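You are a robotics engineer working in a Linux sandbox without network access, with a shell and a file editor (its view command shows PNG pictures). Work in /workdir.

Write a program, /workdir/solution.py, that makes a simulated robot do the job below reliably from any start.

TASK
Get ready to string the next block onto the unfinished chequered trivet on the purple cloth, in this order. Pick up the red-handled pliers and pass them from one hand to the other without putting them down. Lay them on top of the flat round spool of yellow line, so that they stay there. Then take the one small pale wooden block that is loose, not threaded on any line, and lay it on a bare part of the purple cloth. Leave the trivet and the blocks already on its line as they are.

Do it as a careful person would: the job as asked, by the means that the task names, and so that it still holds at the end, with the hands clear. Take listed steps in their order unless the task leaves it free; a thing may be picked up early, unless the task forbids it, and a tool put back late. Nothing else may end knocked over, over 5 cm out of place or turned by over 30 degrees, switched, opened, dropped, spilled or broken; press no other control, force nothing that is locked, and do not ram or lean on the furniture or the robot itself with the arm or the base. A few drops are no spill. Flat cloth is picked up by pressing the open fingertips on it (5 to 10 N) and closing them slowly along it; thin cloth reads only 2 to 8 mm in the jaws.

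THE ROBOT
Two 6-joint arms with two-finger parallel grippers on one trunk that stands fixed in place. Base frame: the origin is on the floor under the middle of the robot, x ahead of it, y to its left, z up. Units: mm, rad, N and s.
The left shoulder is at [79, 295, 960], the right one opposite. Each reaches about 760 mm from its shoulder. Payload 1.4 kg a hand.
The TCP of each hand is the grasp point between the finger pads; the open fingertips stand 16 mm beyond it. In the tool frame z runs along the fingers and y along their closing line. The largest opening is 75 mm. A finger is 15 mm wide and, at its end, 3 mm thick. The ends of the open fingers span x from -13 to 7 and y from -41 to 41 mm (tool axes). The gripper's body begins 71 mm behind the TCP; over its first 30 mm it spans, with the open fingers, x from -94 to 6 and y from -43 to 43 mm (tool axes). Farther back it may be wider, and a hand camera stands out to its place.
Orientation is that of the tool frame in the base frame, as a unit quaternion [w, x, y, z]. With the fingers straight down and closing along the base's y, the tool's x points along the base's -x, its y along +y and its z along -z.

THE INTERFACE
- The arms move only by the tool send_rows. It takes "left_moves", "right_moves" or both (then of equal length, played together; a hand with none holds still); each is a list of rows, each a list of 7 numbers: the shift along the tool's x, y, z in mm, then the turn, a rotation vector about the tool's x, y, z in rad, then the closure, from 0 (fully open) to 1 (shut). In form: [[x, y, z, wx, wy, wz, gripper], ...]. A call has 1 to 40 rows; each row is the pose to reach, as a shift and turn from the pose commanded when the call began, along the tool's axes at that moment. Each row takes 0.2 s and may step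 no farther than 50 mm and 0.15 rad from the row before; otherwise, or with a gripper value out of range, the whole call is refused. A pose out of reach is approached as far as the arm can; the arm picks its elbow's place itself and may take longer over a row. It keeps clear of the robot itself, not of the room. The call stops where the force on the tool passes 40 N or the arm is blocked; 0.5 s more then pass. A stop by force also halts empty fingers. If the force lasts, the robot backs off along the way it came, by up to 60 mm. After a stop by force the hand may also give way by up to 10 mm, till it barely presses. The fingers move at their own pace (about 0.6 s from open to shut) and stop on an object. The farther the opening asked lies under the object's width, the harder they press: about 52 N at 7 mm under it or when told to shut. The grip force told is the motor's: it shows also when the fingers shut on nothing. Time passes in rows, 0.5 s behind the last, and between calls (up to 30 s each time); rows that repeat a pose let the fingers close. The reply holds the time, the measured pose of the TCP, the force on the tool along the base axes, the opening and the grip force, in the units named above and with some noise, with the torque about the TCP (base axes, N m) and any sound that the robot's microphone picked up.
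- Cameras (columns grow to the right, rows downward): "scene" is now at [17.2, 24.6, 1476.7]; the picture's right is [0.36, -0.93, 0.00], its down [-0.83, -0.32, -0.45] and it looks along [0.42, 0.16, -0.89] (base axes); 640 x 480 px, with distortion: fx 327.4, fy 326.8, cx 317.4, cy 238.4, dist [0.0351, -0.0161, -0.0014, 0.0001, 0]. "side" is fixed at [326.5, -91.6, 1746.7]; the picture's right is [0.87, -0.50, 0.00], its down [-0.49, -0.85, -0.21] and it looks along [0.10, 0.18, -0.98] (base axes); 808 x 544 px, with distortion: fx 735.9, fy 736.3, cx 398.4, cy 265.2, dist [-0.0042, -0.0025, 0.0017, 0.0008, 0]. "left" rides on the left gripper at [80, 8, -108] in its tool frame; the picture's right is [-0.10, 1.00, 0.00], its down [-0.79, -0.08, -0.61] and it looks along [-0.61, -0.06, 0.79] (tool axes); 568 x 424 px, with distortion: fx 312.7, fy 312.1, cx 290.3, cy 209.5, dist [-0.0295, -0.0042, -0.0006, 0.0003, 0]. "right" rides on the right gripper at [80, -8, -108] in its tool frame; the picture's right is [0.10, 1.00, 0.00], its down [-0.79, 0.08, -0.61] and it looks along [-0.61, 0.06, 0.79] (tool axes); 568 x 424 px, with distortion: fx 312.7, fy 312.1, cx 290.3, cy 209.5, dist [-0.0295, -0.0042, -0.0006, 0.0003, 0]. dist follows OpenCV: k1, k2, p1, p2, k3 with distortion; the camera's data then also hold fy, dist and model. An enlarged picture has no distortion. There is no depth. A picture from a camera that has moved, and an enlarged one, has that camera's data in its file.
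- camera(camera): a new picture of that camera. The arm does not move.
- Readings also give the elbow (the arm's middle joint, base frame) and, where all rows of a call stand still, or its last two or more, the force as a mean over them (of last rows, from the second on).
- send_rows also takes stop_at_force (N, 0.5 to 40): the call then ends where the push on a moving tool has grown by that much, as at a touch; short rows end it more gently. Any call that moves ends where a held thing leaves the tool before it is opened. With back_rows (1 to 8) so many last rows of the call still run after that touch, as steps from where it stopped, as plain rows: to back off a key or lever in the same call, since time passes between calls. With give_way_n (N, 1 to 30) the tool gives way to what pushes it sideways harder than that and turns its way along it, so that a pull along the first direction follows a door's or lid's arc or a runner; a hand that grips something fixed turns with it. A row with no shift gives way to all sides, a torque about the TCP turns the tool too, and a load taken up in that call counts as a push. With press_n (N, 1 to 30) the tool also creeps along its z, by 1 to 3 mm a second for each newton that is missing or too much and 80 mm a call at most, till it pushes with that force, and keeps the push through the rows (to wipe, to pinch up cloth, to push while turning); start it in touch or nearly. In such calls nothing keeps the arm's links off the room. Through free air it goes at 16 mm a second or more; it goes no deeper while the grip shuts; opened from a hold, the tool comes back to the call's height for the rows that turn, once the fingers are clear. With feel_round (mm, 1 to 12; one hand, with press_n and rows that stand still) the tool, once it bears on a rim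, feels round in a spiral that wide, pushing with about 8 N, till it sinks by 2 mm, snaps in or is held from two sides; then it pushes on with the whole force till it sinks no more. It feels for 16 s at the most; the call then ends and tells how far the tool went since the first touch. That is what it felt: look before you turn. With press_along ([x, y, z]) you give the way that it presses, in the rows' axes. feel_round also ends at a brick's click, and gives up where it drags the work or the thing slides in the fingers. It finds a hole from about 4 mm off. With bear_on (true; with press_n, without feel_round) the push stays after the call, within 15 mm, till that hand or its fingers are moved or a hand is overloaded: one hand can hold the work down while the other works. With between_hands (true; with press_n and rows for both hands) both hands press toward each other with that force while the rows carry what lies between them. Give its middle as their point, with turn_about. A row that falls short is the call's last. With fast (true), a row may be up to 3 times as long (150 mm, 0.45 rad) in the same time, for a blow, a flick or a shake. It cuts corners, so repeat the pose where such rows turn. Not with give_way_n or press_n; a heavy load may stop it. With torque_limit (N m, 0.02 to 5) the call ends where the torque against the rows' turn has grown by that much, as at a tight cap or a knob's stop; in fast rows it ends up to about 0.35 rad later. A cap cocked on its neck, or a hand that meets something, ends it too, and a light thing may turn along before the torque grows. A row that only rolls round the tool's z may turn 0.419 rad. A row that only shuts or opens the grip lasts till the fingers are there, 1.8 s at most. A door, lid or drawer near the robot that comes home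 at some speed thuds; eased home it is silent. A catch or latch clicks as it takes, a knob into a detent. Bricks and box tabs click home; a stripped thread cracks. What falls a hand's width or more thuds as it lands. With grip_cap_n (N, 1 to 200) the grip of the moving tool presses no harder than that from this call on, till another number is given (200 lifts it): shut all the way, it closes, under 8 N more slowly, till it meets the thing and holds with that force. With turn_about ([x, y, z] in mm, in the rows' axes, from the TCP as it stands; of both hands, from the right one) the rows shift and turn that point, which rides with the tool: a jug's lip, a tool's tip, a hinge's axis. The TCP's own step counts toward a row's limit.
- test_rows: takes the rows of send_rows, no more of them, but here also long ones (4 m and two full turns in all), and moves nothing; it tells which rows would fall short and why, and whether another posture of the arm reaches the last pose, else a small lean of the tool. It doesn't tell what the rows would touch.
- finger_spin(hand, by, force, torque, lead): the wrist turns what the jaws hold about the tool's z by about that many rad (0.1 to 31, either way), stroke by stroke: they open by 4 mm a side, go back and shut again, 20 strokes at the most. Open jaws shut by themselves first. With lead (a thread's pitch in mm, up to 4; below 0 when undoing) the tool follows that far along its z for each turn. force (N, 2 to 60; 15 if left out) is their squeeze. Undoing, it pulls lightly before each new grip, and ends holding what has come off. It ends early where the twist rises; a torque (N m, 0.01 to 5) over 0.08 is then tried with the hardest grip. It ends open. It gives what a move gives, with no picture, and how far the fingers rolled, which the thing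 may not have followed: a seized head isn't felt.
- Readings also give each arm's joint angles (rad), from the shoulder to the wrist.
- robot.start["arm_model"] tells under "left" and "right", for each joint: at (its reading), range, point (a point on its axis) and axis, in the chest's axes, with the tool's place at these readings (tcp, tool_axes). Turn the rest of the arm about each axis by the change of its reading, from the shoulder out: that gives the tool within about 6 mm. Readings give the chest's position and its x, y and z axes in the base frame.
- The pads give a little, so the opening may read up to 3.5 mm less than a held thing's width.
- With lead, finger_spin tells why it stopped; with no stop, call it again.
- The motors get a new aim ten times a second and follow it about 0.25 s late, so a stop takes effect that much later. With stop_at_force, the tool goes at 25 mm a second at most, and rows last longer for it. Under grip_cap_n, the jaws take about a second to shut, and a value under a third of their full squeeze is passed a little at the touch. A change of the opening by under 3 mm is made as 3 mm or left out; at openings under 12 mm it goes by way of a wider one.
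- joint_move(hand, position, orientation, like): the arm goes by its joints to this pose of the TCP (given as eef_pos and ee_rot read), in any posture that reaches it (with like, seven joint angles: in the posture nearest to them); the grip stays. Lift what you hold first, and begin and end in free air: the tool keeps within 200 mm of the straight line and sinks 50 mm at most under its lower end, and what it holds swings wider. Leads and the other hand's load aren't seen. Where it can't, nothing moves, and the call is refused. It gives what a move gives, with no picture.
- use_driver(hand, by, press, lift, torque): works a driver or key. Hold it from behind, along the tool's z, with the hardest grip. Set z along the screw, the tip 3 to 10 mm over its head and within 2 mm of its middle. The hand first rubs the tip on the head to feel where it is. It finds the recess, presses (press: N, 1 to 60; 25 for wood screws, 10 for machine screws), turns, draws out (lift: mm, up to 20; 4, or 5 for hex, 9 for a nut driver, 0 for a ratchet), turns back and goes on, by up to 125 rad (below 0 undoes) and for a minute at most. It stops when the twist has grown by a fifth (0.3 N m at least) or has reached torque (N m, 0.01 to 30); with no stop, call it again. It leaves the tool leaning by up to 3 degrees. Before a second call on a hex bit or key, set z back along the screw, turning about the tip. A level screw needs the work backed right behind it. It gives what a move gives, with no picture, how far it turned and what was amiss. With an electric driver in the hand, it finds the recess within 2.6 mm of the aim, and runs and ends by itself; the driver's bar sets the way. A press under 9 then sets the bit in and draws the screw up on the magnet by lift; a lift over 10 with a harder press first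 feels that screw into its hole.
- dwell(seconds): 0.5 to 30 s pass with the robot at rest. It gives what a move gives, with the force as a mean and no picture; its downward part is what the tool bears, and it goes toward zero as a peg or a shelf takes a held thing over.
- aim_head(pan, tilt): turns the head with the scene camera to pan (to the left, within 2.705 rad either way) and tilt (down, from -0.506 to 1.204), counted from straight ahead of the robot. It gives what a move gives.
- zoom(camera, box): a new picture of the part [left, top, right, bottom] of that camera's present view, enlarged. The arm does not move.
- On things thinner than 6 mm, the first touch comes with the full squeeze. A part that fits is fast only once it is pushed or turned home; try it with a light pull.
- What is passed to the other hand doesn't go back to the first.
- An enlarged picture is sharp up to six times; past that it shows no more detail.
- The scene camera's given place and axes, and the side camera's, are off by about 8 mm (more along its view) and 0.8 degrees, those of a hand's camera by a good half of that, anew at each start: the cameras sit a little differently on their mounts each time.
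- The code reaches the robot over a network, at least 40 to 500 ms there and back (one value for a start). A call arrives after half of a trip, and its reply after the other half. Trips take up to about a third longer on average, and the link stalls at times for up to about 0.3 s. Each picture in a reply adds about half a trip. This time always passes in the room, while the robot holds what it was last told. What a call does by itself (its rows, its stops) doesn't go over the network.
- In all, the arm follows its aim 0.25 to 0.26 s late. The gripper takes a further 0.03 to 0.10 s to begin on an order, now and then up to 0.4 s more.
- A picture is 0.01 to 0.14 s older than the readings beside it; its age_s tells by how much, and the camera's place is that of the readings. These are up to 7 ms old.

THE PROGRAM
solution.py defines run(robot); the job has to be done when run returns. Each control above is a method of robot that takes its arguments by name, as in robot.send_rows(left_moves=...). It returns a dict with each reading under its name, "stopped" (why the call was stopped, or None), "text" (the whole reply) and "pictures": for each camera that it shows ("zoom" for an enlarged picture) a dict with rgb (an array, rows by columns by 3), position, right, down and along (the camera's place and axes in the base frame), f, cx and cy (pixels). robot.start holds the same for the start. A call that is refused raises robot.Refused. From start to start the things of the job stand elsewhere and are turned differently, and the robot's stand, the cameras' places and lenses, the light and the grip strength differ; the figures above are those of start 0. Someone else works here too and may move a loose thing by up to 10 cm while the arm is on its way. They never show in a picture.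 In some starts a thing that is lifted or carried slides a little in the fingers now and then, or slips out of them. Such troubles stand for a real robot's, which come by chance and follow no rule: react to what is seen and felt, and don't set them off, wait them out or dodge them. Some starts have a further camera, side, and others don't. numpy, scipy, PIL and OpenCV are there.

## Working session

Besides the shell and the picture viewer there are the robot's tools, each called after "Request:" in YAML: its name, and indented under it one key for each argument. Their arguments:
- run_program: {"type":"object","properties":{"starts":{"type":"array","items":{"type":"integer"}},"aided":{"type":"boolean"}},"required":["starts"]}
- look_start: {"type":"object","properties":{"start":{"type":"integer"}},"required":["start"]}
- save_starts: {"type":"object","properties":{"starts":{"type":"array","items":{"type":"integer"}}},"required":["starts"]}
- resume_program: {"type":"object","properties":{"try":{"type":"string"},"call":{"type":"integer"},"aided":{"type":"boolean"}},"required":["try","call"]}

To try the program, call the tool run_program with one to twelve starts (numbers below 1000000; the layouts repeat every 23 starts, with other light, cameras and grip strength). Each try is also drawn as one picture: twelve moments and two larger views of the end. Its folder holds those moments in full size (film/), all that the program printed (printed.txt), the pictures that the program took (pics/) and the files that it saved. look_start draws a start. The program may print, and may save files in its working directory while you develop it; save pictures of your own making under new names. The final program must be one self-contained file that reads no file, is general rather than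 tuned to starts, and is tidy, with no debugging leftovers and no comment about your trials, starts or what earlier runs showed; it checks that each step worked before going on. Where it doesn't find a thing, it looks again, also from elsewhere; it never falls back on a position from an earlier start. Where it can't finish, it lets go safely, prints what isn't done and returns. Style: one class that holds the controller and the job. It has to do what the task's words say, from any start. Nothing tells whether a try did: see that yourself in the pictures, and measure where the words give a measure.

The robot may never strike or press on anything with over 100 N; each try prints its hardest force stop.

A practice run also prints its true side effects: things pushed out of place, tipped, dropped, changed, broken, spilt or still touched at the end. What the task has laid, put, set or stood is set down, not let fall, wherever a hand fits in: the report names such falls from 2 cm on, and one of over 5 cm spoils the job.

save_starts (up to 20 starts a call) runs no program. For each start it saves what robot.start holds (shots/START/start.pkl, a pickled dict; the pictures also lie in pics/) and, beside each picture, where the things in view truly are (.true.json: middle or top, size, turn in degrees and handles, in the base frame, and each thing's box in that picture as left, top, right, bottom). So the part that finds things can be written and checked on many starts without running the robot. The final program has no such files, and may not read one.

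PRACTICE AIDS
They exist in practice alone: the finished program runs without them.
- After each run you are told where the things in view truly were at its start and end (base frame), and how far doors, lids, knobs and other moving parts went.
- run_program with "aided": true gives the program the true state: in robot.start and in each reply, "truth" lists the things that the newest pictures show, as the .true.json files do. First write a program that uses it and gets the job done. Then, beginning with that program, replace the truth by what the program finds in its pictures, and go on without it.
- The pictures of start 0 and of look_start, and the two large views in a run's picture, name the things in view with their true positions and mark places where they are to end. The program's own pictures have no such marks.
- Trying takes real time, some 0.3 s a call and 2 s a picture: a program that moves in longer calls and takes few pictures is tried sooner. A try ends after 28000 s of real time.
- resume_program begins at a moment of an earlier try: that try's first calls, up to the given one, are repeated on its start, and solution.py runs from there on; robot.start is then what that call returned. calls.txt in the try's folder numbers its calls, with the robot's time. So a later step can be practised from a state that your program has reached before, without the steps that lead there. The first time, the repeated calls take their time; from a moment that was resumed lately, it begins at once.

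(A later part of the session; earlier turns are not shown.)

Request:
run_program:
  starts: [0]
  aided: true

```text
start 0: the program ran to its end; ended at 89 s after 61 calls; force stops 0; side effects: spool tipped; spool on the floor; spool line on the floor; spool was pushed out of place; picture: runs/007_start0/film.png
truly, at the start (base frame, mm): pliers middle [269.0, 356.0, 768.0], turned -23.0 degrees; line spool middle [496.0, -91.0, 771.0], turned -9.0 degrees; pale wooden block middle [641.0, 28.0, 764.0], turned -134.0 degrees; microfibre cloth middle [491.0, 216.0, 761.0], its own corners [[456.0, 336.0, 762.0], [381.0, 153.0, 762.0], [527.0, 93.0, 762.0], [601.0, 282.0, 762.0]], 100% lying open; block pair middle [427.0, 191.0, 767.0], turned to -0.1 degrees (shut 0.0, open 16.0); block pair middle [434.0, 216.0, 767.0], turned to -0.1 degrees (shut 0.0, open 16.0); block pair middle [442.0, 241.0, 767.0], turned to -1.5 degrees (shut 0.0, open 16.0); inner strung block middle [452.0, 186.0, 766.0], turned -17.0 degrees; block pair middle [449.0, 265.0, 767.0], turned to 0.0 degrees (shut 0.0, open 16.0); outer strung block middle [446.0, 160.0, 766.0], turned -3.0 degrees; block pair middle [459.0, 208.0, 766.0], turned to -0.1 degrees (shut 0.0, open 16.0); block pair middle [466.0, 233.0, 766.0], turned to -0.8 degrees (shut 0.0, open 16.0); working line middle [424.0, 116.0, 762.0]; block pair middle [457.0, 290.0, 767.0], turned to 0.1 degrees (shut 0.0, open 16.0); spool line middle [440.0, -67.0, 764.0]; block pair middle [474.0, 258.0, 766.0], turned to 0.0 degrees (shut 0.0, open 16.0)
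truly, at the end (base frame, mm): pliers middle [489.0, -93.0, 768.0], turned 28.0 degrees; line spool middle [371.0, -263.0, 11.0], turned -133.0 degrees; pale wooden block middle [641.0, 28.0, 764.0], turned -134.0 degrees; microfibre cloth middle [511.0, 197.0, 762.0], its own corners [[448.0, 299.0, 762.0], [417.0, 114.0, 763.0], [572.0, 86.0, 762.0], [602.0, 287.0, 762.0]], 100% lying open; threading needle middle [450.0, 20.0, 761.0], turned -46.0 degrees; dark wooden block middle [658.0, -118.0, 768.0], turned -16.0 degrees; dark wooden block middle [680.0, -111.0, 768.0], turned -48.0 degrees; dark wooden block middle [687.0, -106.0, 776.0], turned 24.0 degrees; dark wooden block middle [687.0, -131.0, 776.0], turned 49.0 degrees; dark wooden block middle [685.0, -140.0, 768.0], turned -55.0 degrees; dark wooden block middle [690.0, -99.0, 768.0], turned -51.0 degrees; green dish middle [697.0, -131.0, 772.0], turned -135.0 degrees; dark wooden block middle [698.0, -133.0, 768.0], turned -51.0 degrees; working line middle [448.0, 101.0, 762.0]; dark wooden block middle [708.0, -133.0, 776.0], turned 31.0 degrees; dark wooden block middle [708.0, -121.0, 768.0], turned -54.0 degrees
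truly, parts that move: block pair turns from 0 (shut) to 16 (open) degrees: -0.1 at the start, -0.1 to -0.1 on the way, -0.1 at the end; block pair turns from 0 (shut) to 16 (open) degrees: -0.1 at the start, -0.1 to -0.1 on the way, -0.1 at the end; block pair turns from 0 (shut) to 16 (open) degrees: -1.5 at the start, -1.5 to -1.5 on the way, -1.5 at the end; block pair turns from 0 (shut) to 16 (open) degrees: 0 at the start, 0 to 0 on the way, 0 at the end; block pair turns from 0 (shut) to 16 (open) degrees: -0.1 at the start, -0.1 to -0.1 on the way, -0.1 at the end; block pair turns from 0 (shut) to 16 (open) degrees: -0.8 at the start, -0.8 to -0.8 on the way, -0.8 at the end; block pair turns from 0 (shut) to 16 (open) degrees: 0.1 at the start, 0.1 to 0.1 on the way, 0.1 at the end; block pair turns from 0 (shut) to 16 (open) degrees: 0 at the start, 0 to 0 on the way, 0 at the end
```

```bash
cd /workdir; sed -e "s/'name': 'pliers', //; s/'foot_top_z'.*//" runs/007_start0/dbg.txt | uniq -f2 | cut -c1-150; ls runs/007_start0/pics | grep png | tr '\n' ' '
```

```text
   truth  {'centre': [269.0, 356.0, 768.0], 'yaw': -23.0, 'tilt': 1, 
travel right 4.8 [ 330 -330  950] err [-1.   0.9  0.1] [ 0.1 -0.  -0.2] F [4.0, -0.5, 0.4] 75.0 0.1
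travel left 7.8 [312. 329. 856.] err [-0.9  0.   0.9] [0.  0.  0.2] F [5.3, -1.4, -0.8] 75.0 0.0
   truth hover {'centre': [269.0, 356.0, 768.0], 'yaw': -23.0, 'tilt': 1, 
line left 9.7 [312. 329. 831.] err [-0.7 -0.3 -0.8] [-0.   0.4 -0.1] F [-0.7, 0.2, 1.8] 75.0 0.1
   truth low {'centre': [251.0, 414.0, 768.0], 'yaw': -66.0, 'tilt': 1, 
line left 11.5 [312. 329. 806.] err [-1.5 -0.7 -0.7] [-0.   0.4 -0.2] F [-0.1, -0.1, 2.0] 75.0 0.0
   truth low {'centre': [251.0, 414.0, 768.0], 'yaw': -66.0, 'tilt': 1, 
line left 13.7 [312. 329. 856.] err [1.7 0.3 1.2] [-0.  -0.1  0. ] F [0.4, -0.5, -2.4] 75.0 0.0
travel left 16.7 [264. 365. 856.] err [1.5 0.9 0.7] [ 0.1 -0.2 -0.1] F [3.5, -1.3, -0.1] 75.0 0.0
   truth hover {'centre': [251.0, 414.0, 768.0], 'yaw': -66.0, 'tilt': 1, 
line left 18.5 [264. 365. 831.] err [-0.8 -0.1 -0.8] [-0.1  0.3  0.2] F [-0.4, 0.7, 1.6] 75.0 0.0
   truth low {'centre': [251.0, 414.0, 768.0], 'yaw': -66.0, 'tilt': 1, 
line left 20.4 [264. 365. 806.] err [-0.5 -0.1 -0.4] [-0.   0.6 -0.1] F [-0.7, -0.1, 2.0] 75.0 0.0
   truth low {'centre': [251.0, 414.0, 768.0], 'yaw': -66.0, 'tilt': 1, 
line left 22.8 [264. 365. 772.] err [-1.9 -0.1  5.2] [ 0.1  0.8 -0. ] F [-3.6, -0.8, 11.4] 74.7 0.0
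grip left 24.2 24.3 52.3 [269.5, 366.8, 776.3] F [-0.4, 1.8, 8.7] [3.5, 1.2, 1.7]
   truth gripped {'centre': [248.0, 415.0, 768.0], 'yaw': -72.0, 'tilt': 1, 
line left 26.9 [264. 365. 856.] err [ 0.3 -3.1 -2.8] [-1.   0.1 -0. ] F [-1.4, -0.6, -5.2] 24.3 51.9
line left 27.9 [264. 365. 856.] err [-0.3 -2.4 -1.6] [-0.9  0.1 -0. ] F [2.1, 1.2, -3.6] 24.3 52.2
line left 28.9 [264. 365. 856.] err [-0.8 -2.  -1.6] [-1.   0.2 -0. ] F [1.9, -0.7, -4.0] 24.3 52.0
line left 30.0 [264. 365. 856.] err [ 0.2 -1.2 -0.4] [-0.9  0.1 -0. ] F [0.0, -2.6, -3.5] 24.3 51.8
   truth lifted {'centre': [242.0, 410.0, 845.0], 'yaw': -72.0, 'tilt': 3, 
travel left 38.5 [420.  20. 980.] err [-0.3  4.1 -7.7] [0.9 2.7 0.4] F [-2.4, 1.2, -3.2] 24.0 52.0
line left 39.5 [420.  20. 980.] err [ 0.5  1.9 -3.3] [0.6 2.1 0.3] F [2.9, -0.1, -5.7] 24.0 51.9
line left 40.5 [420.  20. 980.] err [-0.7  2.  -4.5] [0.8 2.6 0.2] F [1.4, -0.7, -6.7] 24.0 52.4
line left 41.4 [420.  20. 980.] err [-1.2  1.5 -4.9] [0.8 3.1 0.1] F [-0.2, 0.1, 1.6] 24.0 51.9
   truth offer {'centre': [415.0, 18.0, 915.0], 'yaw': -55.0, 'tilt': 88, 
travel right 48.4 [420. -76. 930.] err [-1.3 -0.1 -2.3] [ 0.1  1.1 -0.2] F [0.2, -0.7, 1.7] 75.0 0.1
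line right 49.4 [420. -76. 930.] err [-0.2 -0.1 -0.7] [0.1 0.3 0. ] F [-3.1, -0.3, -0.6] 75.0 0.0
   truth face {'centre': [415.0, 18.0, 915.0], 'yaw': -55.0, 'tilt': 88, 
line right 51.4 [420. -31. 930.] err [ 0.2 -0.2  1.9] [ 0.3 -0.1 -0. ] F [-3.3, -2.3, 0.3] 75.0 0.1
   truth near {'centre': [415.0, 18.0, 915.0], 'yaw': -55.0, 'tilt': 88, 
line right 53.6 [420.   4. 930.] err [-0.2  0.3  0.9] [ 0.4 -0.1  0.1] F [-4.0, -1.4, 2.3] 75.0 0.1
   truth in {'centre': [415.0, 18.0, 915.0], 'yaw': -55.0, 'tilt': 88, 
   truth  {'centre': [415.0, 18.0, 915.0], 'yaw': -55.0, 'tilt': 88, 
   truth z {'centre': [415.0, 18.0, 915.0], 'yaw': -55.0, 'tilt': 88, 
grip right 57.1 47.6 52.0 [417.3, 4.9, 928.0] F [-0.7, 0.1, -1.3] [-3.8, -1.8, 0.5]
   truth both {'centre': [419.0, 18.0, 914.0], 'yaw': -64.0, 'tilt': 87, 
grip left 58.9 74.6 0.0 [420.8, 20.9, 975.6] F [0.9, -0.1, -2.1] [-0.4, -0.4, -0.1]
   truth taken {'centre': [422.0, 18.0, 910.0], 'yaw': -45.0, 'tilt': 88, 
line left 61.2 [420.  90. 980.] err [ 1.4  0.  11. ] [0.1 0.7 0.1] F [3.5, -1.2, -2.1] 74.6 0.0
travel left 68.2 [350 420 950] err [ 3.2 -0.3 12.4] [-0.2 -0.3 -0.1] F [0.3, -0.6, -1.7] 74.6 0.1
   truth taken2 {'centre': [421.0, 18.0, 909.0], 'yaw': -44.0, 'tilt': 88, 
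   ODD None ['heard: thud, thud, thud']
travel right 74.7 [496. -91. 838.] err [-0.9  0.3 -6.4] [-0.   0.5  0.3] F [-12.4, -6.6, -0.2] 47.6 51.9
line right 75.7 [496. -91. 838.] err [-1.9 -1.6 -6.6] [-0.3  0.8 -0. ] F [7.5, 3.3, -0.3] 47.6 52.3
line right 76.7 [496. -91. 838.] err [4.8 1.6 7. ] [ 0.5 -0.8 -0.1] F [8.5, 4.0, -0.8] 47.6 52.2
line right 77.8 [496. -91. 838.] err [-1.9 -0.9 -5.4] [-0.3  0.7 -0. ] F [14.7, 6.4, -0.6] 47.6 52.4
   truth over {'centre': [486.0, -95.0, 817.0], 'yaw': 27.0, 'tilt': 174, 
line right 79.6 [496. -91. 810.] err [-1.9 -1.  -2.7] [-0.2  0.5 -0. ] F [-4.9, -2.6, 0.0] 47.6 52.3
line right 80.6 [496. -91. 810.] err [4.2 1.5 4.2] [ 0.4 -0.8 -0.2] F [10.0, 4.8, 0.4] 47.6 52.4
line right 81.6 [496. -91. 810.] err [-3.1 -1.5 -7.1] [-0.3  0.6 -0.2] F [-0.8, -0.4, -0.7] 47.6 51.8
line right 82.6 [496. -91. 810.] err [0.7 0.  2.3] [ 0.1 -0.1  0.1] F [1.2, 1.6, 0.1] 47.6 52.1
line right 84.6 [496. -91. 792.] err [-0.6 -0.5  0. ] [-0.   0.2 -0.2] F [-0.9, 0.2, -0.5] 47.6 51.7
   truth down {'centre': [488.0, -93.0, 778.0], 'yaw': 27.0, 'tilt': 173, 
grip right 86.2 74.6 0.1 [495.4, -91.7, 791.9] F [0.3, -1.5, -1.0] [-0.8, -1.2, 0.9]
   truth open {'centre': [489.0, -93.0, 768.0], 'yaw': 28.0, 'tilt': 179, 
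line right 88.3 [496. -91. 838.] err [0.2 0.  6.6] [-0.  -0.   0.1] F [-9.0, -4.6, -3.4] 74.6 0.1
   truth up {'centre': [489.0, -93.0, 768.0], 'yaw': 28.0, 'tilt': 179, 
000_left.png 000_right.png 000_scene.png 000_side.png 001_side.png 005_left.png 007_left.png 009_left.png 013_left.png 015_left.png 018_left.png 022_left.png 028_left.png 034_left.png 038_right.png 040_right.png 043_right.png 044_left.png 045_side.png 046_zoom.png 048_right.png 051_right.png 055_right.png 061_right.png 068_right.png 071_right.png 073_right.png 074_side.png 
```

View /workdir/runs/007_start0/film.png

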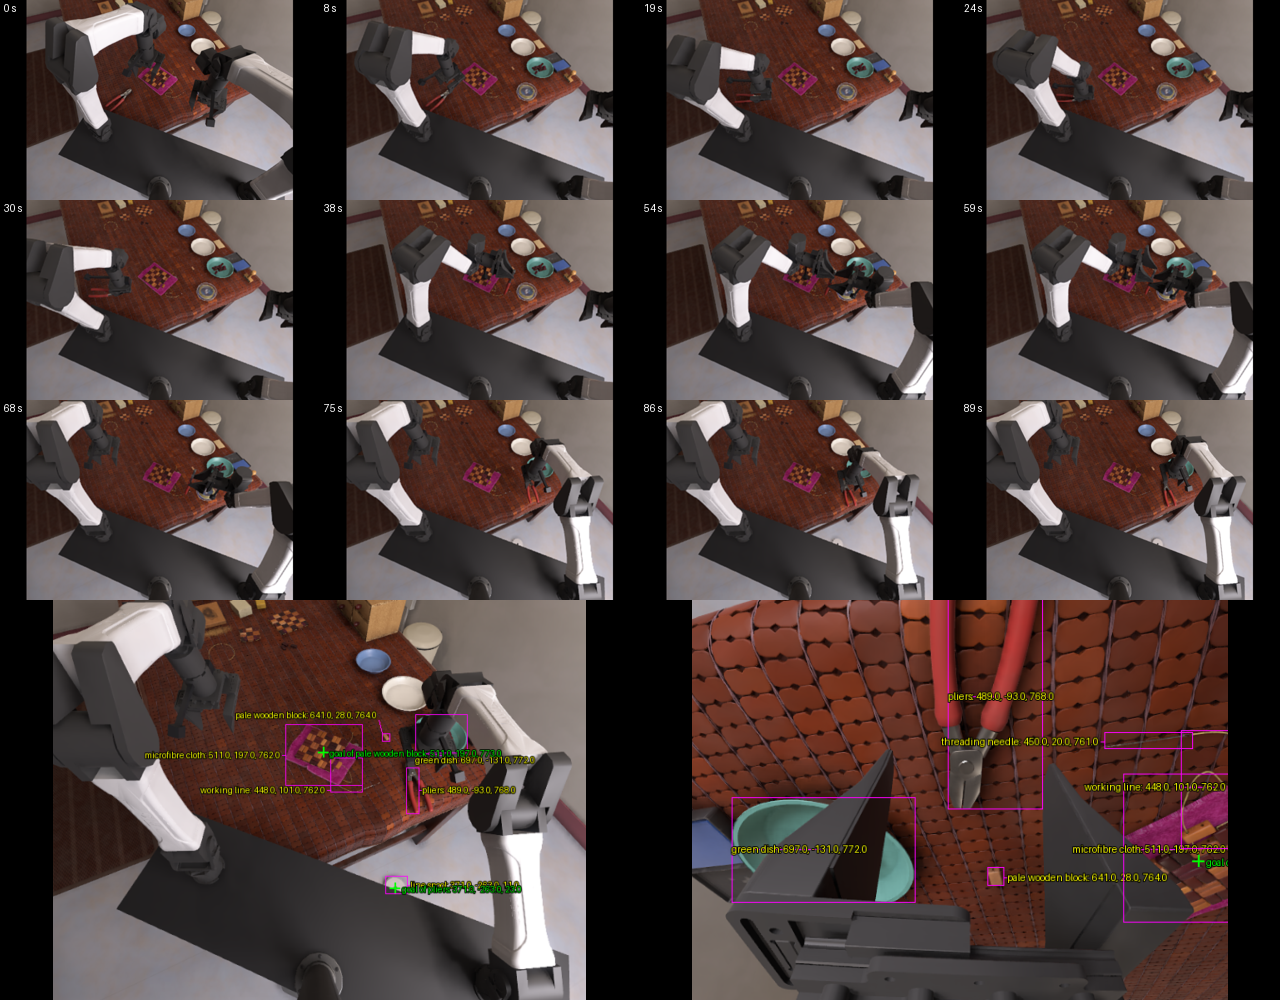

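```bash
cd /workdir; ls -la . dev runs; cat dev/kin.py; cat dev/base3.py
```

```text
.:
total 32
drwxr-xr-x  7 agent agent 4096 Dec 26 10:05 .
drwxr-xr-x 22 root  root  4096 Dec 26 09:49 ..
drwxr-xr-x  3 agent agent 4096 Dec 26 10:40 dev
drwxr-xr-x  2 agent agent 4096 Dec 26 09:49 pics
drwxr-xr-x  8 agent agent 4096 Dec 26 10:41 runs
drwxr-xr-x 42 agent agent 4096 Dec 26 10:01 shots
-rw-r--r--  1 agent agent 2391 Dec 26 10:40 solution.py
drwxr-xr-x  3 agent agent 4096 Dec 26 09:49 start0

dev:
total 2592
drwxr-xr-x 3 agent agent    4096 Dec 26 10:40 .
drwxr-xr-x 7 agent agent    4096 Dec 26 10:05 ..
drwxr-xr-x 2 agent agent    4096 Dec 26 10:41 __pycache__
-rw-r--r-- 1 agent agent    1578 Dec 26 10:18 base.py
-rw-r--r-- 1 agent agent    4019 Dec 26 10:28 base2.py
-rw-r--r-- 1 agent agent    1669 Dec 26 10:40 base3.py
-rw-r--r-- 1 agent agent     564 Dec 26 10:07 cat.py
-rw-r--r-- 1 agent agent    2975 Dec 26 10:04 exp1.py
-rw-r--r-- 1 agent agent    3317 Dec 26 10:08 kin.py
-rw-r--r-- 1 agent agent    1658 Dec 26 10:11 lat1.py
-rw-r--r-- 1 agent agent  141471 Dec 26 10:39 m1.png
-rw-r--r-- 1 agent agent 2439921 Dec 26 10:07 m2.png
-rw-r--r-- 1 agent agent     494 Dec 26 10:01 mont.py
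-rw-r--r-- 1 agent agent     643 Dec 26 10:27 plate.py
-rw-r--r-- 1 agent agent     597 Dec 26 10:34 plotid.py
-rw-r--r-- 1 agent agent    1846 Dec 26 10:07 rect.py
-rw-r--r-- 1 agent agent     895 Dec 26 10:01 summ.py
-rw-r--r-- 1 agent agent    4757 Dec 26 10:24 weave.py

runs:
total 32
drwxr-xr-x 8 agent agent 4096 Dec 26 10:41 .
drwxr-xr-x 7 agent agent 4096 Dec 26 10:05 ..
drwxr-xr-x 4 agent agent 4096 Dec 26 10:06 003_start0
drwxr-xr-x 4 agent agent 4096 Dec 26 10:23 004_start0
drwxr-xr-x 4 agent agent 4096 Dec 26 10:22 004_start1
drwxr-xr-x 4 agent agent 4096 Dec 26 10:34 005_start0
drwxr-xr-x 4 agent agent 4096 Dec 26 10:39 006_start2
drwxr-xr-x 4 agent agent 4096 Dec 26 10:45 007_start0
import numpy as np
from scipy.spatial.transform import Rotation as Rot
LO=np.array([-2.583,-1.536,0.035,-1.536,0.035,-2.059]); HI=np.array([3.019,2.059,3.054,1.536,3.107,2.059])
L1,L2,L4,L5,OFF,BEND=264.0,252.2,74.0,166.3,44.0,0.2402
def Rz(a): return Rot.from_euler('z',a).as_matrix()
def Ry(a): return Rot.from_euler('y',a).as_matrix()
def Rx(a): return Rot.from_euler('x',a).as_matrix()
def down(yaw=0,tilt=0,inc=0): return Rz(yaw)@Rx(inc)@Ry(-tilt)@np.diag([-1.,1,-1])
def ik(h,p,R):
    s=1 if h=='left' else -1
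    W=np.asarray(p,float)-OFF*R[:,0]-L5*R[:,2]-[60,300*s,960]
    psi=np.arctan2(W[1],W[0]); er=np.array([np.cos(psi),np.sin(psi),0]); el=np.array([-er[1],er[0],0])
    z=R[:,2]; dl=np.arcsin(np.clip(z@el,-1,1)); a=np.arctan2(z@er,z[2])%(2*np.pi)
    r=W@er-20-L4*np.sin(a); hh=W[2]-L4*np.cos(a); D=np.hypot(r,hh)
    b=np.arccos(np.clip((D*D-L1*L1-L2*L2)/(2*L1*L2),-1,1))
    q1=np.arctan2(r,hh)-np.arctan2(L2*np.sin(b),L1+L2*np.cos(b)); q3=b+BEND
    x0=np.cos(a)*er-np.sin(a)*np.array([0,0,1.]); y0=np.cross(z,x0)
    roll=np.arctan2(R[:,0]@y0,R[:,0]@x0)
    return np.array([-s*psi,q1,q3,a-q1-q3,np.pi/2+s*dl,-s*roll]),L1+L2-D
def fk(h,q):
    s=1 if h=='left' else -1
    psi=-s*q[0]; er=np.array([np.cos(psi),np.sin(psi),0]); el=np.array([-er[1],er[0],0]); ez=np.array([0,0,1.])
    d=lambda a:np.sin(a)*er+np.cos(a)*ez
    S=np.array([60,300*s,960])+20*er; E=S+L1*d(q[1]); J=E+L2*d(q[1]+q[2]-BEND); a=q[1]+q[2]+q[3]; W=J+L4*d(a)
    dl=s*(q[4]-np.pi/2); z=np.cos(dl)*d(a)+np.sin(dl)*el; x0=np.cos(a)*er-np.sin(a)*ez; y0=np.cross(z,x0); r=-s*q[5]
    x=np.cos(r)*x0+np.sin(r)*y0; R=np.stack([x,np.cross(z,x),z],1)
    return W+L5*z+OFF*x,R,(S,E,J,W)
def margin(q): return min((q-LO).min(),(HI-q).min())
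if __name__=='__main__':
    import pickle
    from scipy.spatial.transform import Rotation as Rot
    for s in (0,11,15):
        d=pickle.load(open(f'shots/{s}/start.pkl','rb'))
        for h in('left','right'):
            q=np.delete(d[h+'_joint angles'],2); p,R,_=fk(h,q); print(np.round(p-d[h+'_eef_pos'],1),np.round(ik(h,p,R)[0]-q,3))
    # max reach
    cam=np.array([[103,y,-114] for y in(-4,22)]+[[84,y,-99] for y in(-4,22)]+[[90,y,-132] for y in(-4,22)])
    def hull(op):
        w=op/2
        return np.array([[x,sg*(w+t),z] for sg in(-1,1) for x,t,z in((7,30,-55),(-91,10,-52))]+[[-94,y,-71] for y in(-43,43)]+[[6,y,-71] for y in(-43,43)])
    tips=np.array([[x,y,16] for x in(-8,7) for y in(-8,8)])
    for clear in (10,20,30):
      for inc in (0,10,20):
        best={}
        for yaw in np.radians(np.arange(-180,180,5)):
            for tilt in np.radians(np.arange(-45,70,2.5)):
              for sg in ((1,-1) if inc else (1,)):
                R=down(yaw,tilt,np.radians(inc)*sg)
                z=760-(tips@R[2]).min()
                if z+(cam@R[2]).min()<760+clear or z+(hull(35)@R[2]).min()<765: continue
                lo,hi=400,800
                for _ in range(9):
                    m=(lo+hi)/2; q,sl=ik('left',[60+m,300,z],R)
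                    if sl>2: lo=m
                    else: hi=m
                q,sl=ik('left',[60+lo,300,z],R)
                if margin(q)>0.03:
                    k=tilt>0
                    if lo>best.get(k,[0])[0]: best[k]=(lo,np.degrees(yaw).round(),np.degrees(tilt).round(),sg,q.round(2))
        print(clear,inc,best)
from base2 import *
import base2
PLAY=np.array([4,12,8,4,4,5])*1e-3
class C(base2.C):
    def __init__(s,robot):
        super().__init__(robot); s.cmd={h:s.pose(h) for h in s.g}; s.trim={h:np.zeros(3) for h in s.g}
    def sendp(s,h,poses,**kw):
        while len(poses):
            p0,R0=s.cmd[h]; rows=[]
            for p,R in poses[:40]:
                w=Rot.from_matrix(R0.T@R).as_rotvec()
                if np.linalg.norm(w)>2.5: break
                rows.append([*(R0.T@(p-p0)),*w,s.g[h]])
            s.st=s.r.send_rows(**{h+'_moves':rows},**kw); s.cmd[h]=poses[len(rows)-1]; poses=poses[len(rows):]
            odd=[l for l in s.st['text'].split('\n') if not l.startswith(('left_','right_','time','chest','head','left joints','right joints'))]
            if odd or s.st['stopped']:
                s.pr('   ODD',s.st['stopped'],odd)
                if s.st['stopped'] or 'reach' in str(odd): s.cmd[h]=s.pose(h); return False
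        return True
    def follow(s,h,path,**kw):
        last=s.q(h); poses=[]; lead=np.zeros(6)
        for q in path:
            d=q-last; mv=abs(d)>2e-3; lead=np.where(mv,np.sign(d),lead); last=np.where(mv,q,last)
            p,R,_=fk(h,q+lead*PLAY); poses.append((p+s.trim[h],R))
        return s.sendp(h,poses,**kw)
    def settle(s,h,p,R,tol=2.5):
        for i in range(3):
            e=p-s.pose(h)[0]; s.trim[h]=s.trim[h]+0.5*e
            if np.linalg.norm(e)<tol: break
            s.line(h,p,R)
    def grip(s,h,g,**kw):
        s.g[h]=g; s.sendp(h,[s.cmd[h]],**kw); s.pr('grip',h,s.st['time'],s.st[h+'_opening'],s.st[h+'_grip_force'],s.st[h+'_eef_pos'],'F',s.st['left_contact_force'],s.st['right_contact_force'])
```

```bash
cd /workdir; cat dev/weave.py; cat dev/rect.py; cat dev/cat.py; cat solution.py; ls runs/007_start0/pics
```

```text
import numpy as np, cv2
from scipy.spatial.transform import Rotation as Rot
TABLE=760.0
WEAVE=(17.0,14.87)
def axes(p): return np.stack([p['right'],p['down'],p['along']],1)
def project(p,X):
    d=(np.asarray(X,float)-p['position'])@axes(p)
    z=np.maximum(d[...,2],1e-3); x=d[...,0]/z; y=d[...,1]/z
    if 'dist' in p:
        k1,k2,p1,p2,k3=p['dist']; r2=np.minimum(x*x+y*y,2.0); f=1+r2*(k1+r2*(k2+r2*k3))
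        x,y=x*f+2*p1*x*y+p2*(r2+2*x*x), y*f+p1*(r2+2*y*y)+2*p2*x*y
    return np.stack([p['cx']+p['f']*x,p['cy']+p.get('fy',p['f'])*y],-1)
def moved(p,turn,shift,pivot):
    R=Rot.from_rotvec(turn).as_matrix()
    return dict(p,position=pivot+shift+R@(p['position']-pivot),right=R@p['right'],down=R@p['down'],along=R@p['along'])
def fit(p,tcp,yaw,dbg=None,iters=4):
    rgb=p['rgb'].astype(np.float32); sm=cv2.blur(rgb,(9,9)); r,g,b=sm[...,0],sm[...,1],sm[...,2]
    mat=((r>1.3*g)&(r>1.3*b)&(b<1.2*g+3)&(r>18)).astype(np.uint8)
    mat=cv2.erode(mat,np.ones((5,5))).astype(np.float32)
    L=np.log(rgb.sum(2)+20)
    e=np.array([[np.cos(yaw),np.sin(yaw)],[-np.sin(yaw),np.cos(yaw)]]); K=2*np.pi*e/np.array(WEAVE)[:,None]
    cell=1.5; n=300
    tot=Rot.identity(); dz=0; q=p
    for it in range(iters):
        c=q['position']; hgt=c[2]-TABLE
        a=q['along']; ctr=c[:2]+a[:2]*min(hgt/max(-a[2],1e-3)*0.7,150)
        gx=(np.arange(n)-n/2)*cell
        X=np.stack(np.broadcast_arrays(ctr[0]+gx[None,:],ctr[1]+gx[:,None],TABLE),-1)
        u=project(q,X).astype(np.float32)
        d=X-c; rng=np.linalg.norm(d,axis=2); res=rng*rng/hgt/q['f']*((d@a)/rng)**2
        m=cv2.remap(mat,u[...,0],u[...,1],cv2.INTER_NEAREST)*(res<4)*(d@a>5)
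        m=m.astype(np.float32)
        I=cv2.remap(L,u[...,0],u[...,1],cv2.INTER_LINEAR)
        bl=lambda z,s:cv2.GaussianBlur(z.astype(np.float32),(0,0),s/cell)
        I=(I-bl(I*m,7)/(bl(m,7)+1e-4))*m
        I=np.clip(I/np.sqrt(bl(I*I,12)/(bl(m,12)+1e-3)+1e-5),-3,3)
        st=8; cover=bl(m,11)[::st,::st]; Xs=X[::st,::st]; D=Xs-c
        # d(plane point)/d(turn xyz about the camera, camera height)
        J=[]
        for w in np.eye(3):
            dd=np.cross(w,D); J.append(dd[...,:2]-D[...,:2]*dd[...,2:]/D[...,2:])
        J.append(-D[...,:2]/D[...,2:]); J=np.stack(J,-1)
        A=[];B=[];W=[];Zs=[]
        for k in K:
            ph=X[...,:2]@k
            Z=(bl(I*np.cos(ph),11)-1j*bl(I*np.sin(ph),11))[::st,::st]*(cover>0.6); Zs.append(Z)
            Jk=np.einsum('i,yxij->yxj',k,J)
            for s in ((1,) if it<1 else (1,3) if it<2 else (2,6)):
                for sa,sb in ((np.s_[s:,:],np.s_[:-s,:]),(np.s_[:,s:],np.s_[:,:-s])):
                    z=Z[sa]*Z[sb].conj(); ok=np.abs(z)>0.003
                    A.append((Jk[sa]-Jk[sb])[ok]); B.append(np.angle(z[ok])); W.append(np.abs(z[ok]))
        A=np.concatenate(A);B=np.concatenate(B);W=np.concatenate(W)
        if len(B)<50: return None
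        w=W/W.mean(); sc=0.5
        for _ in range(6):
            H=A.T@(A*w[:,None]); x=np.linalg.solve(H+np.diag([10,10,10,1e-3]),A.T@(B*w)); rs=B-A@x
            sc=max(0.05,1.5*np.median(np.abs(rs))); w=W/W.mean()/(1+(rs/sc/1.5)**2)
        q=moved(q,x[:3],np.array([0,0,x[3]]),c); tot=Rot.from_rotvec(x[:3])*tot
        if dbg is not None: dbg.append((I,Zs,x,sc,len(B)))
    T=q['position']+tot.apply(tcp-p['position'])
    off=np.array([tcp[0]-T[0],tcp[1]-T[1],0]); q['position']=q['position']+off
    ph=[np.angle(Z.sum()*np.exp(-1j*(k@off[:2])))/np.linalg.norm(k) for Z,k in zip(Zs,K)]
    coh=[abs(Z.sum())/np.abs(Z).sum() for Z in Zs]
    return dict(pic=q,turn=tot.as_rotvec(),dz=T[2]-tcp[2],sc=sc,n=len(B),phase=ph,coh=coh,sd=np.sqrt(np.diag(np.linalg.inv(H)))*sc*3)
if __name__=='__main__':
    import pickle,sys,time
    sys.path.insert(0,'dev')
    L=pickle.load(open(sys.argv[1],'rb')); yaw=np.radians(float(sys.argv[2])); ims=[]
    for i,l in enumerate(L):
        h=l['cam']; tcp=np.array(l['st'][h+'_eef_pos']); dbg=[]; t=time.time()
        f=fit(l['pic'],tcp,yaw,dbg)
        if f is None: print(i,'none'); continue
        print(i,h[0],l['tag'].replace(' ','').ljust(24),'turn',np.degrees(f['turn']).round(1),'dz %.1f'%f['dz'],'ph',np.round(f['phase'],1),'coh',np.round(f['coh'],2),'sc %.2f'%f['sc'],f['n'],'sd',np.round(f['sd']*[57,57,57,1],2))
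        if i in (0,18,26,35):
            I,Zs,*_=dbg[-1]
            row=[cv2.resize(l['pic']['rgb'][...,::-1],(400,300)),cv2.cvtColor(np.clip(128+50*I,0,255).astype(np.uint8),8)]
            for Z in Zs:
                hsv=np.stack([(np.angle(Z)/np.pi*90+90),np.full(Z.shape,255),np.clip(np.abs(Z)*900,0,255)],-1).astype(np.uint8)
                row.append(cv2.resize(cv2.cvtColor(hsv,cv2.COLOR_HSV2BGR),(300,300),interpolation=0))
            ims.append(np.hstack(row))
    cv2.imwrite('dev/m1.png',np.vstack(ims))
import json,cv2,numpy as np
def load(path):
    p=json.load(open(path+'.json'))
    for k in ('position','right','down','along'): p[k]=np.array(p[k])
    p['rgb']=cv2.imread(path+'.png')[...,::-1].copy()
    return p
def proj(p,X):
    d=np.asarray(X,float)-p['position']
    z=d@p['along']; x=(d@p['right'])/z; y=(d@p['down'])/z
    if 'dist' in p:
        k1,k2,p1,p2,k3=p['dist']; r2=x*x+y*y; f=1+k1*r2+k2*r2*r2+k3*r2**3
        x,y=x*f+2*p1*x*y+p2*(r2+2*x*x), y*f+p1*(r2+2*y*y)+2*p2*x*y
    return np.stack([p['cx']+p['f']*x,p['cy']+p.get('fy',p['f'])*y],-1)
def plane(p,o,a,b,ra,rb,s,grid=10):
    A,B=np.meshgrid(np.arange(ra[0],ra[1],1/s),np.arange(rb[0],rb[1],1/s))
    u=proj(p,np.array(o)+A[...,None]*np.array(a)+B[...,None]*np.array(b)).astype(np.float32)
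    im=cv2.remap(p['rgb'][...,::-1].copy(),u[...,0],u[...,1],cv2.INTER_CUBIC)
    if grid:
        im=(255*(im/255.)**0.7).astype(np.uint8)
        for x in range(ra[0],ra[1],grid):
            for y in range(rb[0],rb[1],grid):
                cv2.circle(im,(int((x-ra[0])*s),int((y-rb[0])*s)),1,(0,255,0) if x and y else (0,255,255),-1)
            if x%20==0: cv2.putText(im,str(x),(int((x-ra[0])*s),12),0,0.4,(255,255,0),1)
        for y in range(rb[0],rb[1],grid):
            if y%20==0: cv2.putText(im,str(y),(0,int((y-rb[0])*s)),0,0.4,(255,255,0),1)
    return im
if __name__=='__main__':
    P='runs/003_start0/pics/'
    a=plane(load(P+'014_zoom'),[517.4,152.2,997.4],[1,0,0],[0,1,0],(-300,40),(-130,120),2.6)
    b=plane(load(P+'016_zoom'),[524.4,146.4,1030],[1,0,0],[0,1,0],(-300,40),(-130,120),2.6)
    t=np.radians(-23)
    c=plane(load(P+'005_zoom'),[269,356,768],[np.cos(t),np.sin(t),0],[np.sin(t),-np.cos(t),0],(-100,100),(-50,50),6)
    top=np.hstack([a,b]); c=np.pad(c,((0,0),(0,top.shape[1]-c.shape[1]),(0,0)))
    cv2.imwrite('dev/m1.png',np.vstack([top,c]))
import sys,cv2,numpy as np
# cat.py out ncol width files...
out=sys.argv[1]; n=int(sys.argv[2]); w=int(sys.argv[3]); fs=sys.argv[4:]
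ims=[]
for f in fs:
    im=cv2.imread(f); im=cv2.resize(im,(w,int(im.shape[0]*w/im.shape[1])),interpolation=cv2.INTER_AREA)
    cv2.putText(im,'/'.join(f.split('/')[-3::2])[:-4],(4,16),0,0.5,(0,255,0),1); ims.append(im)
h=max(i.shape[0] for i in ims)
ims=[np.pad(i,((0,h-i.shape[0]),(0,0),(0,0))) for i in ims]
while len(ims)%n: ims.append(ims[0]*0)
cv2.imwrite(out,np.vstack([np.hstack(ims[i:i+n]) for i in range(0,len(ims),n)]))
import sys; sys.path.insert(0,'/workdir/dev')
from base3 import *
import weave
def run(robot):
    c=C(robot); D=np.radians; Z=np.array([0,0,1.])
    c.pic('side')
    c.travel('right',[330,-330,950],down(0,0.2))
    uL=50; uR=0
    def plan():
        P=c.T['pliers']; yaw=D(P['yaw']); e=np.array([np.cos(yaw),np.sin(yaw),0]); hd=np.array(P['handles'][0])-P['centre']
        v=np.cross(Z,e); mid=np.array(P['centre'],float)-v*8*np.sign(hd@v); mid[2]=776
        g=mid+uL*e
        sgn=max((1,-1),key=lambda s_:-abs(ik('left',g,down(yaw+(0 if s_>0 else np.pi)))[0][5]))
        return g,down(yaw+(0 if sgn>0 else np.pi)),sgn
    while True:
        g,R,sgn=plan()
        c.travel('left',g+Z*80,R); c.settle('left',g+Z*80,R); c.pic('left','hover')
        for z in (55,30):
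            c.line('left',g+Z*z,R); c.settle('left',g+Z*z,R); c.pic('left','low')
        if np.linalg.norm(plan()[0]-g)<5: break
        c.line('left',g+Z*80,R)
    c.line('left',g-Z*4,R,step=6); c.grip('left',1); c.pic('left','gripped')
    c.line('left',g+Z*80,R); c.settle('left',g+Z*80,R); c.pic('left','lifted')
    H=np.array([420,20,930.+(50 if sgn>0 else 0)])
    RL=np.array([[0,0,-1.],[1,0,0],[0,-1,0]]).T; RR=np.array([[0,0,-1.],[-1,0,0],[0,1,0]]).T
    c.travel('left',H,RL,step=20); c.settle('left',H,RL); c.pic('left','offer')
    G=H+Z*sgn*(uR-uL)+np.array([0,-16,0])
    c.travel('right',G+[0,-80,0],RR); c.settle('right',G+[0,-80,0],RR); c.pic('right','face'); 
    c.line('right',G+[0,-35,0],RR); c.settle('right',G+[0,-35,0],RR); c.pic('right','near')
    c.line('right',G,RR,step=8); c.settle('right',G,RR); c.pic('right','in'); c.pic('left','in')
    p=c.pic('side'); u=weave.project(p,H); c.pic('side','z',box=[int(u[0]-90),int(u[1]-60),int(u[0]+90),int(u[1]+60)])
    c.grip('right',1); c.pic('right','both'); c.grip('left',0); c.pic('right','taken')
    c.line('left',H+[0,70,0],RL); c.travel('left',[350,420,950],down(0.3,0.2)); c.pic('right','taken2')
    S=np.array(c.T['line spool']['centre'],float); R=down(np.arctan2(S[1]+300,S[0]-60),0.1); S[2]=798
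    c.travel('right',S+Z*40,R,step=20); c.settle('right',S+Z*40,R); c.pic('right','over')
    c.line('right',S+Z*12,R,step=8); c.settle('right',S+Z*12,R); c.line('right',S-Z*6,R,step=4); c.pic('right','down')
    c.grip('right',0); c.pic('right','open'); c.line('right',S+Z*40,R); c.pic('right','up'); c.pic('side','end')
    c.save()
000_left.json
000_left.png
000_right.json
000_right.png
000_scene.json
000_scene.png
000_side.json
000_side.png
001_side.json
001_side.png
005_left.json
005_left.png
007_left.json
007_left.png
009_left.json
009_left.png
013_left.json
013_left.png
015_left.json
015_left.png
018_left.json
018_left.png
022_left.json
022_left.png
028_left.json
028_left.png
034_left.json
034_left.png
038_right.json
038_right.png
040_right.json
040_right.png
043_right.json
043_right.png
044_left.json
044_left.png
045_side.json
045_side.png
046_zoom.json
046_zoom.png
048_right.json
048_right.png
051_right.json
051_right.png
055_right.json
055_right.png
061_right.json
061_right.png
068_right.json
068_right.png
071_right.json
071_right.png
073_right.json
073_right.png
074_side.json
074_side.png
```

```bash
cd /workdir; P=runs/007_start0/pics; python dev/cat.py dev/m1.png 4 480 $P/005_left.png $P/009_left.png $P/018_left.png $P/022_left.png $P/028_left.png $P/034_left.png $P/038_right.png $P/040_right.png $P/043_right.png $P/044_left.png $P/046_zoom.png $P/048_right.png $P/055_right.png $P/061_right.png $P/068_right.png $P/073_right.png; cat dev/base2.py
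```

```text
import numpy as np, cv2, os, sys, pickle, time
sys.path.insert(0,'/workdir/dev')
from kin import *
np.set_printoptions(suppress=True,linewidth=200)
PLAY=np.array([5,13,10,7,4,5])*1e-3
def quat(q): return Rot.from_quat([q[1],q[2],q[3],q[0]]).as_matrix()
class C:
    def __init__(s,robot):
        s.r=robot; s.st=robot.start; s.g={'left':0,'right':0}; s.log=[]
        s.aim={h:s.q(h) for h in s.g}; s.bias={h:np.zeros(6) for h in s.g}
        s.T={t['name']:t for t in robot.start.get('truth',[])}
        s.f=open('dbg.txt','w')
    def pr(s,*a): print(*a,file=s.f,flush=True)
    def q(s,h): return np.delete(s.st[h+'_joint angles'],2)
    def pose(s,h): return np.array(s.st[h+'_eef_pos']),quat(s.st[h+'_ee_rot'])
    def send(s,h,aims,**kw):
        while len(aims):
            p0,R0,_=fk(h,s.aim[h]); rows=[]
            for q in aims[:40]:
                p,R,_=fk(h,q); w=Rot.from_matrix(R0.T@R).as_rotvec()
                if np.linalg.norm(w)>2.5: break
                rows.append([*(R0.T@(p-p0)),*w,s.g[h]])
            s.st=s.r.send_rows(**{h+'_moves':rows},**kw); s.aim[h]=aims[len(rows)-1]; aims=aims[len(rows):]
            odd=[l for l in s.st['text'].split('\n') if not l.startswith(('left_','right_','time','chest','head','left joints','right joints'))]
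            if odd or s.st['stopped']:
                s.pr('   ODD',s.st['stopped'],odd)
                if s.st['stopped'] or 'reach' in str(odd): s.aim[h]=s.q(h); return False
        return True
    def follow(s,h,path,**kw):
        last=s.q(h); aims=[]; lead=np.clip((s.aim[h]-last-s.bias[h])/PLAY,-1,1)*0.5
        for q in path:
            d=q-last; lead=np.where(abs(d)>1e-3,np.sign(d),lead); last=np.where(abs(d)>1e-3,q,last); aims.append(q+s.bias[h]+lead*PLAY)
        q0=s.q(h); ok=s.send(h,aims,**kw); s.lead=lead
        return ok
    def travel(s,h,p,R,step=25,**kw):
        q1,sl=ik(h,p,R); q0=s.q(h)
        if sl<0 or margin(q1)<0.01: s.pr('BAD',q1,sl)
        ts=np.linspace(0,1,30); P=[fk(h,q0+(q1-q0)*t) for t in ts]
        L=sum(np.linalg.norm(a[0]-b[0]) for a,b in zip(P,P[1:])); A=sum(Rot.from_matrix(a[1].T@b[1]).magnitude() for a,b in zip(P,P[1:]))
        n=int(1.5*max(L/step,A/0.11))+1; ts=np.arange(1,n+1)/n; ts=ts*ts*(3-2*ts)
        s.follow(h,[q0+(q1-q0)*t for t in ts],**kw); s.rep(h,p,R,'travel')
    def line(s,h,p,R,step=12,**kw):
        p=np.array(p,float); p0,R0=s.pose(h); w=Rot.from_matrix(R0.T@R).as_rotvec(); n=int(max(np.linalg.norm(p-p0)/step,np.linalg.norm(w)/0.08))+1
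        path=[ik(h,p0+(p-p0)*k/n,R0@Rot.from_rotvec(w*k/n).as_matrix())[0] for k in range(1,n+1)]
        s.follow(h,path,**kw); s.rep(h,p,R,'line')
    def settle(s,h,p,R,tol=1.5):
        for i in range(4):
            if np.linalg.norm(s.pose(h)[0]-p)<tol: break
            qt=ik(h,p,R)[0]; q=s.q(h); d=qt-q; sg=np.sign(d)
            lead=np.maximum((s.aim[h]-q)*sg,0.9*PLAY+s.bias[h]*sg)
            s.send(h,[np.where(abs(d)>1.5e-3,qt+sg*lead,s.aim[h])]); s.rep(h,p,R,' settle')
    def rep(s,h,p,R,w):
        p1,R1=s.pose(h)
        s.pr(w,h,s.st['time'],np.round(p),'err',np.round(p1-p,1),np.round(np.degrees(Rot.from_matrix(R1@R.T).as_rotvec()),1),'F',s.st[h+'_contact_force'],s.st[h+'_opening'],s.st[h+'_grip_force'])
    def grip(s,h,g,**kw):
        s.g[h]=g; s.send(h,[s.aim[h]],**kw); s.pr('grip',h,s.st['time'],s.st[h+'_opening'],s.st[h+'_grip_force'],s.st[h+'_eef_pos'],'F',s.st['left_contact_force'],s.st['right_contact_force'])
    def pic(s,cam,tag='',box=None):
        r=s.r.camera(camera=cam) if box is None else s.r.zoom(camera=cam,box=box)
        p=r['pictures'][cam if box is None else 'zoom']
        s.log.append(dict(cam=cam,tag=tag,pic=p,st={k:v for k,v in s.st.items() if k not in('pictures',)},truth=r.get('truth')))
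        for t in r.get('truth') or []:
            s.T[t['name']]=t
            if t['name'] in s.watch: s.pr('   truth',tag,{k:v for k,v in t.items() if k not in('box','size')})
        return p
    watch=('pliers',)
    def save(s): pickle.dump(s.log,open('log.pkl','wb'))
```

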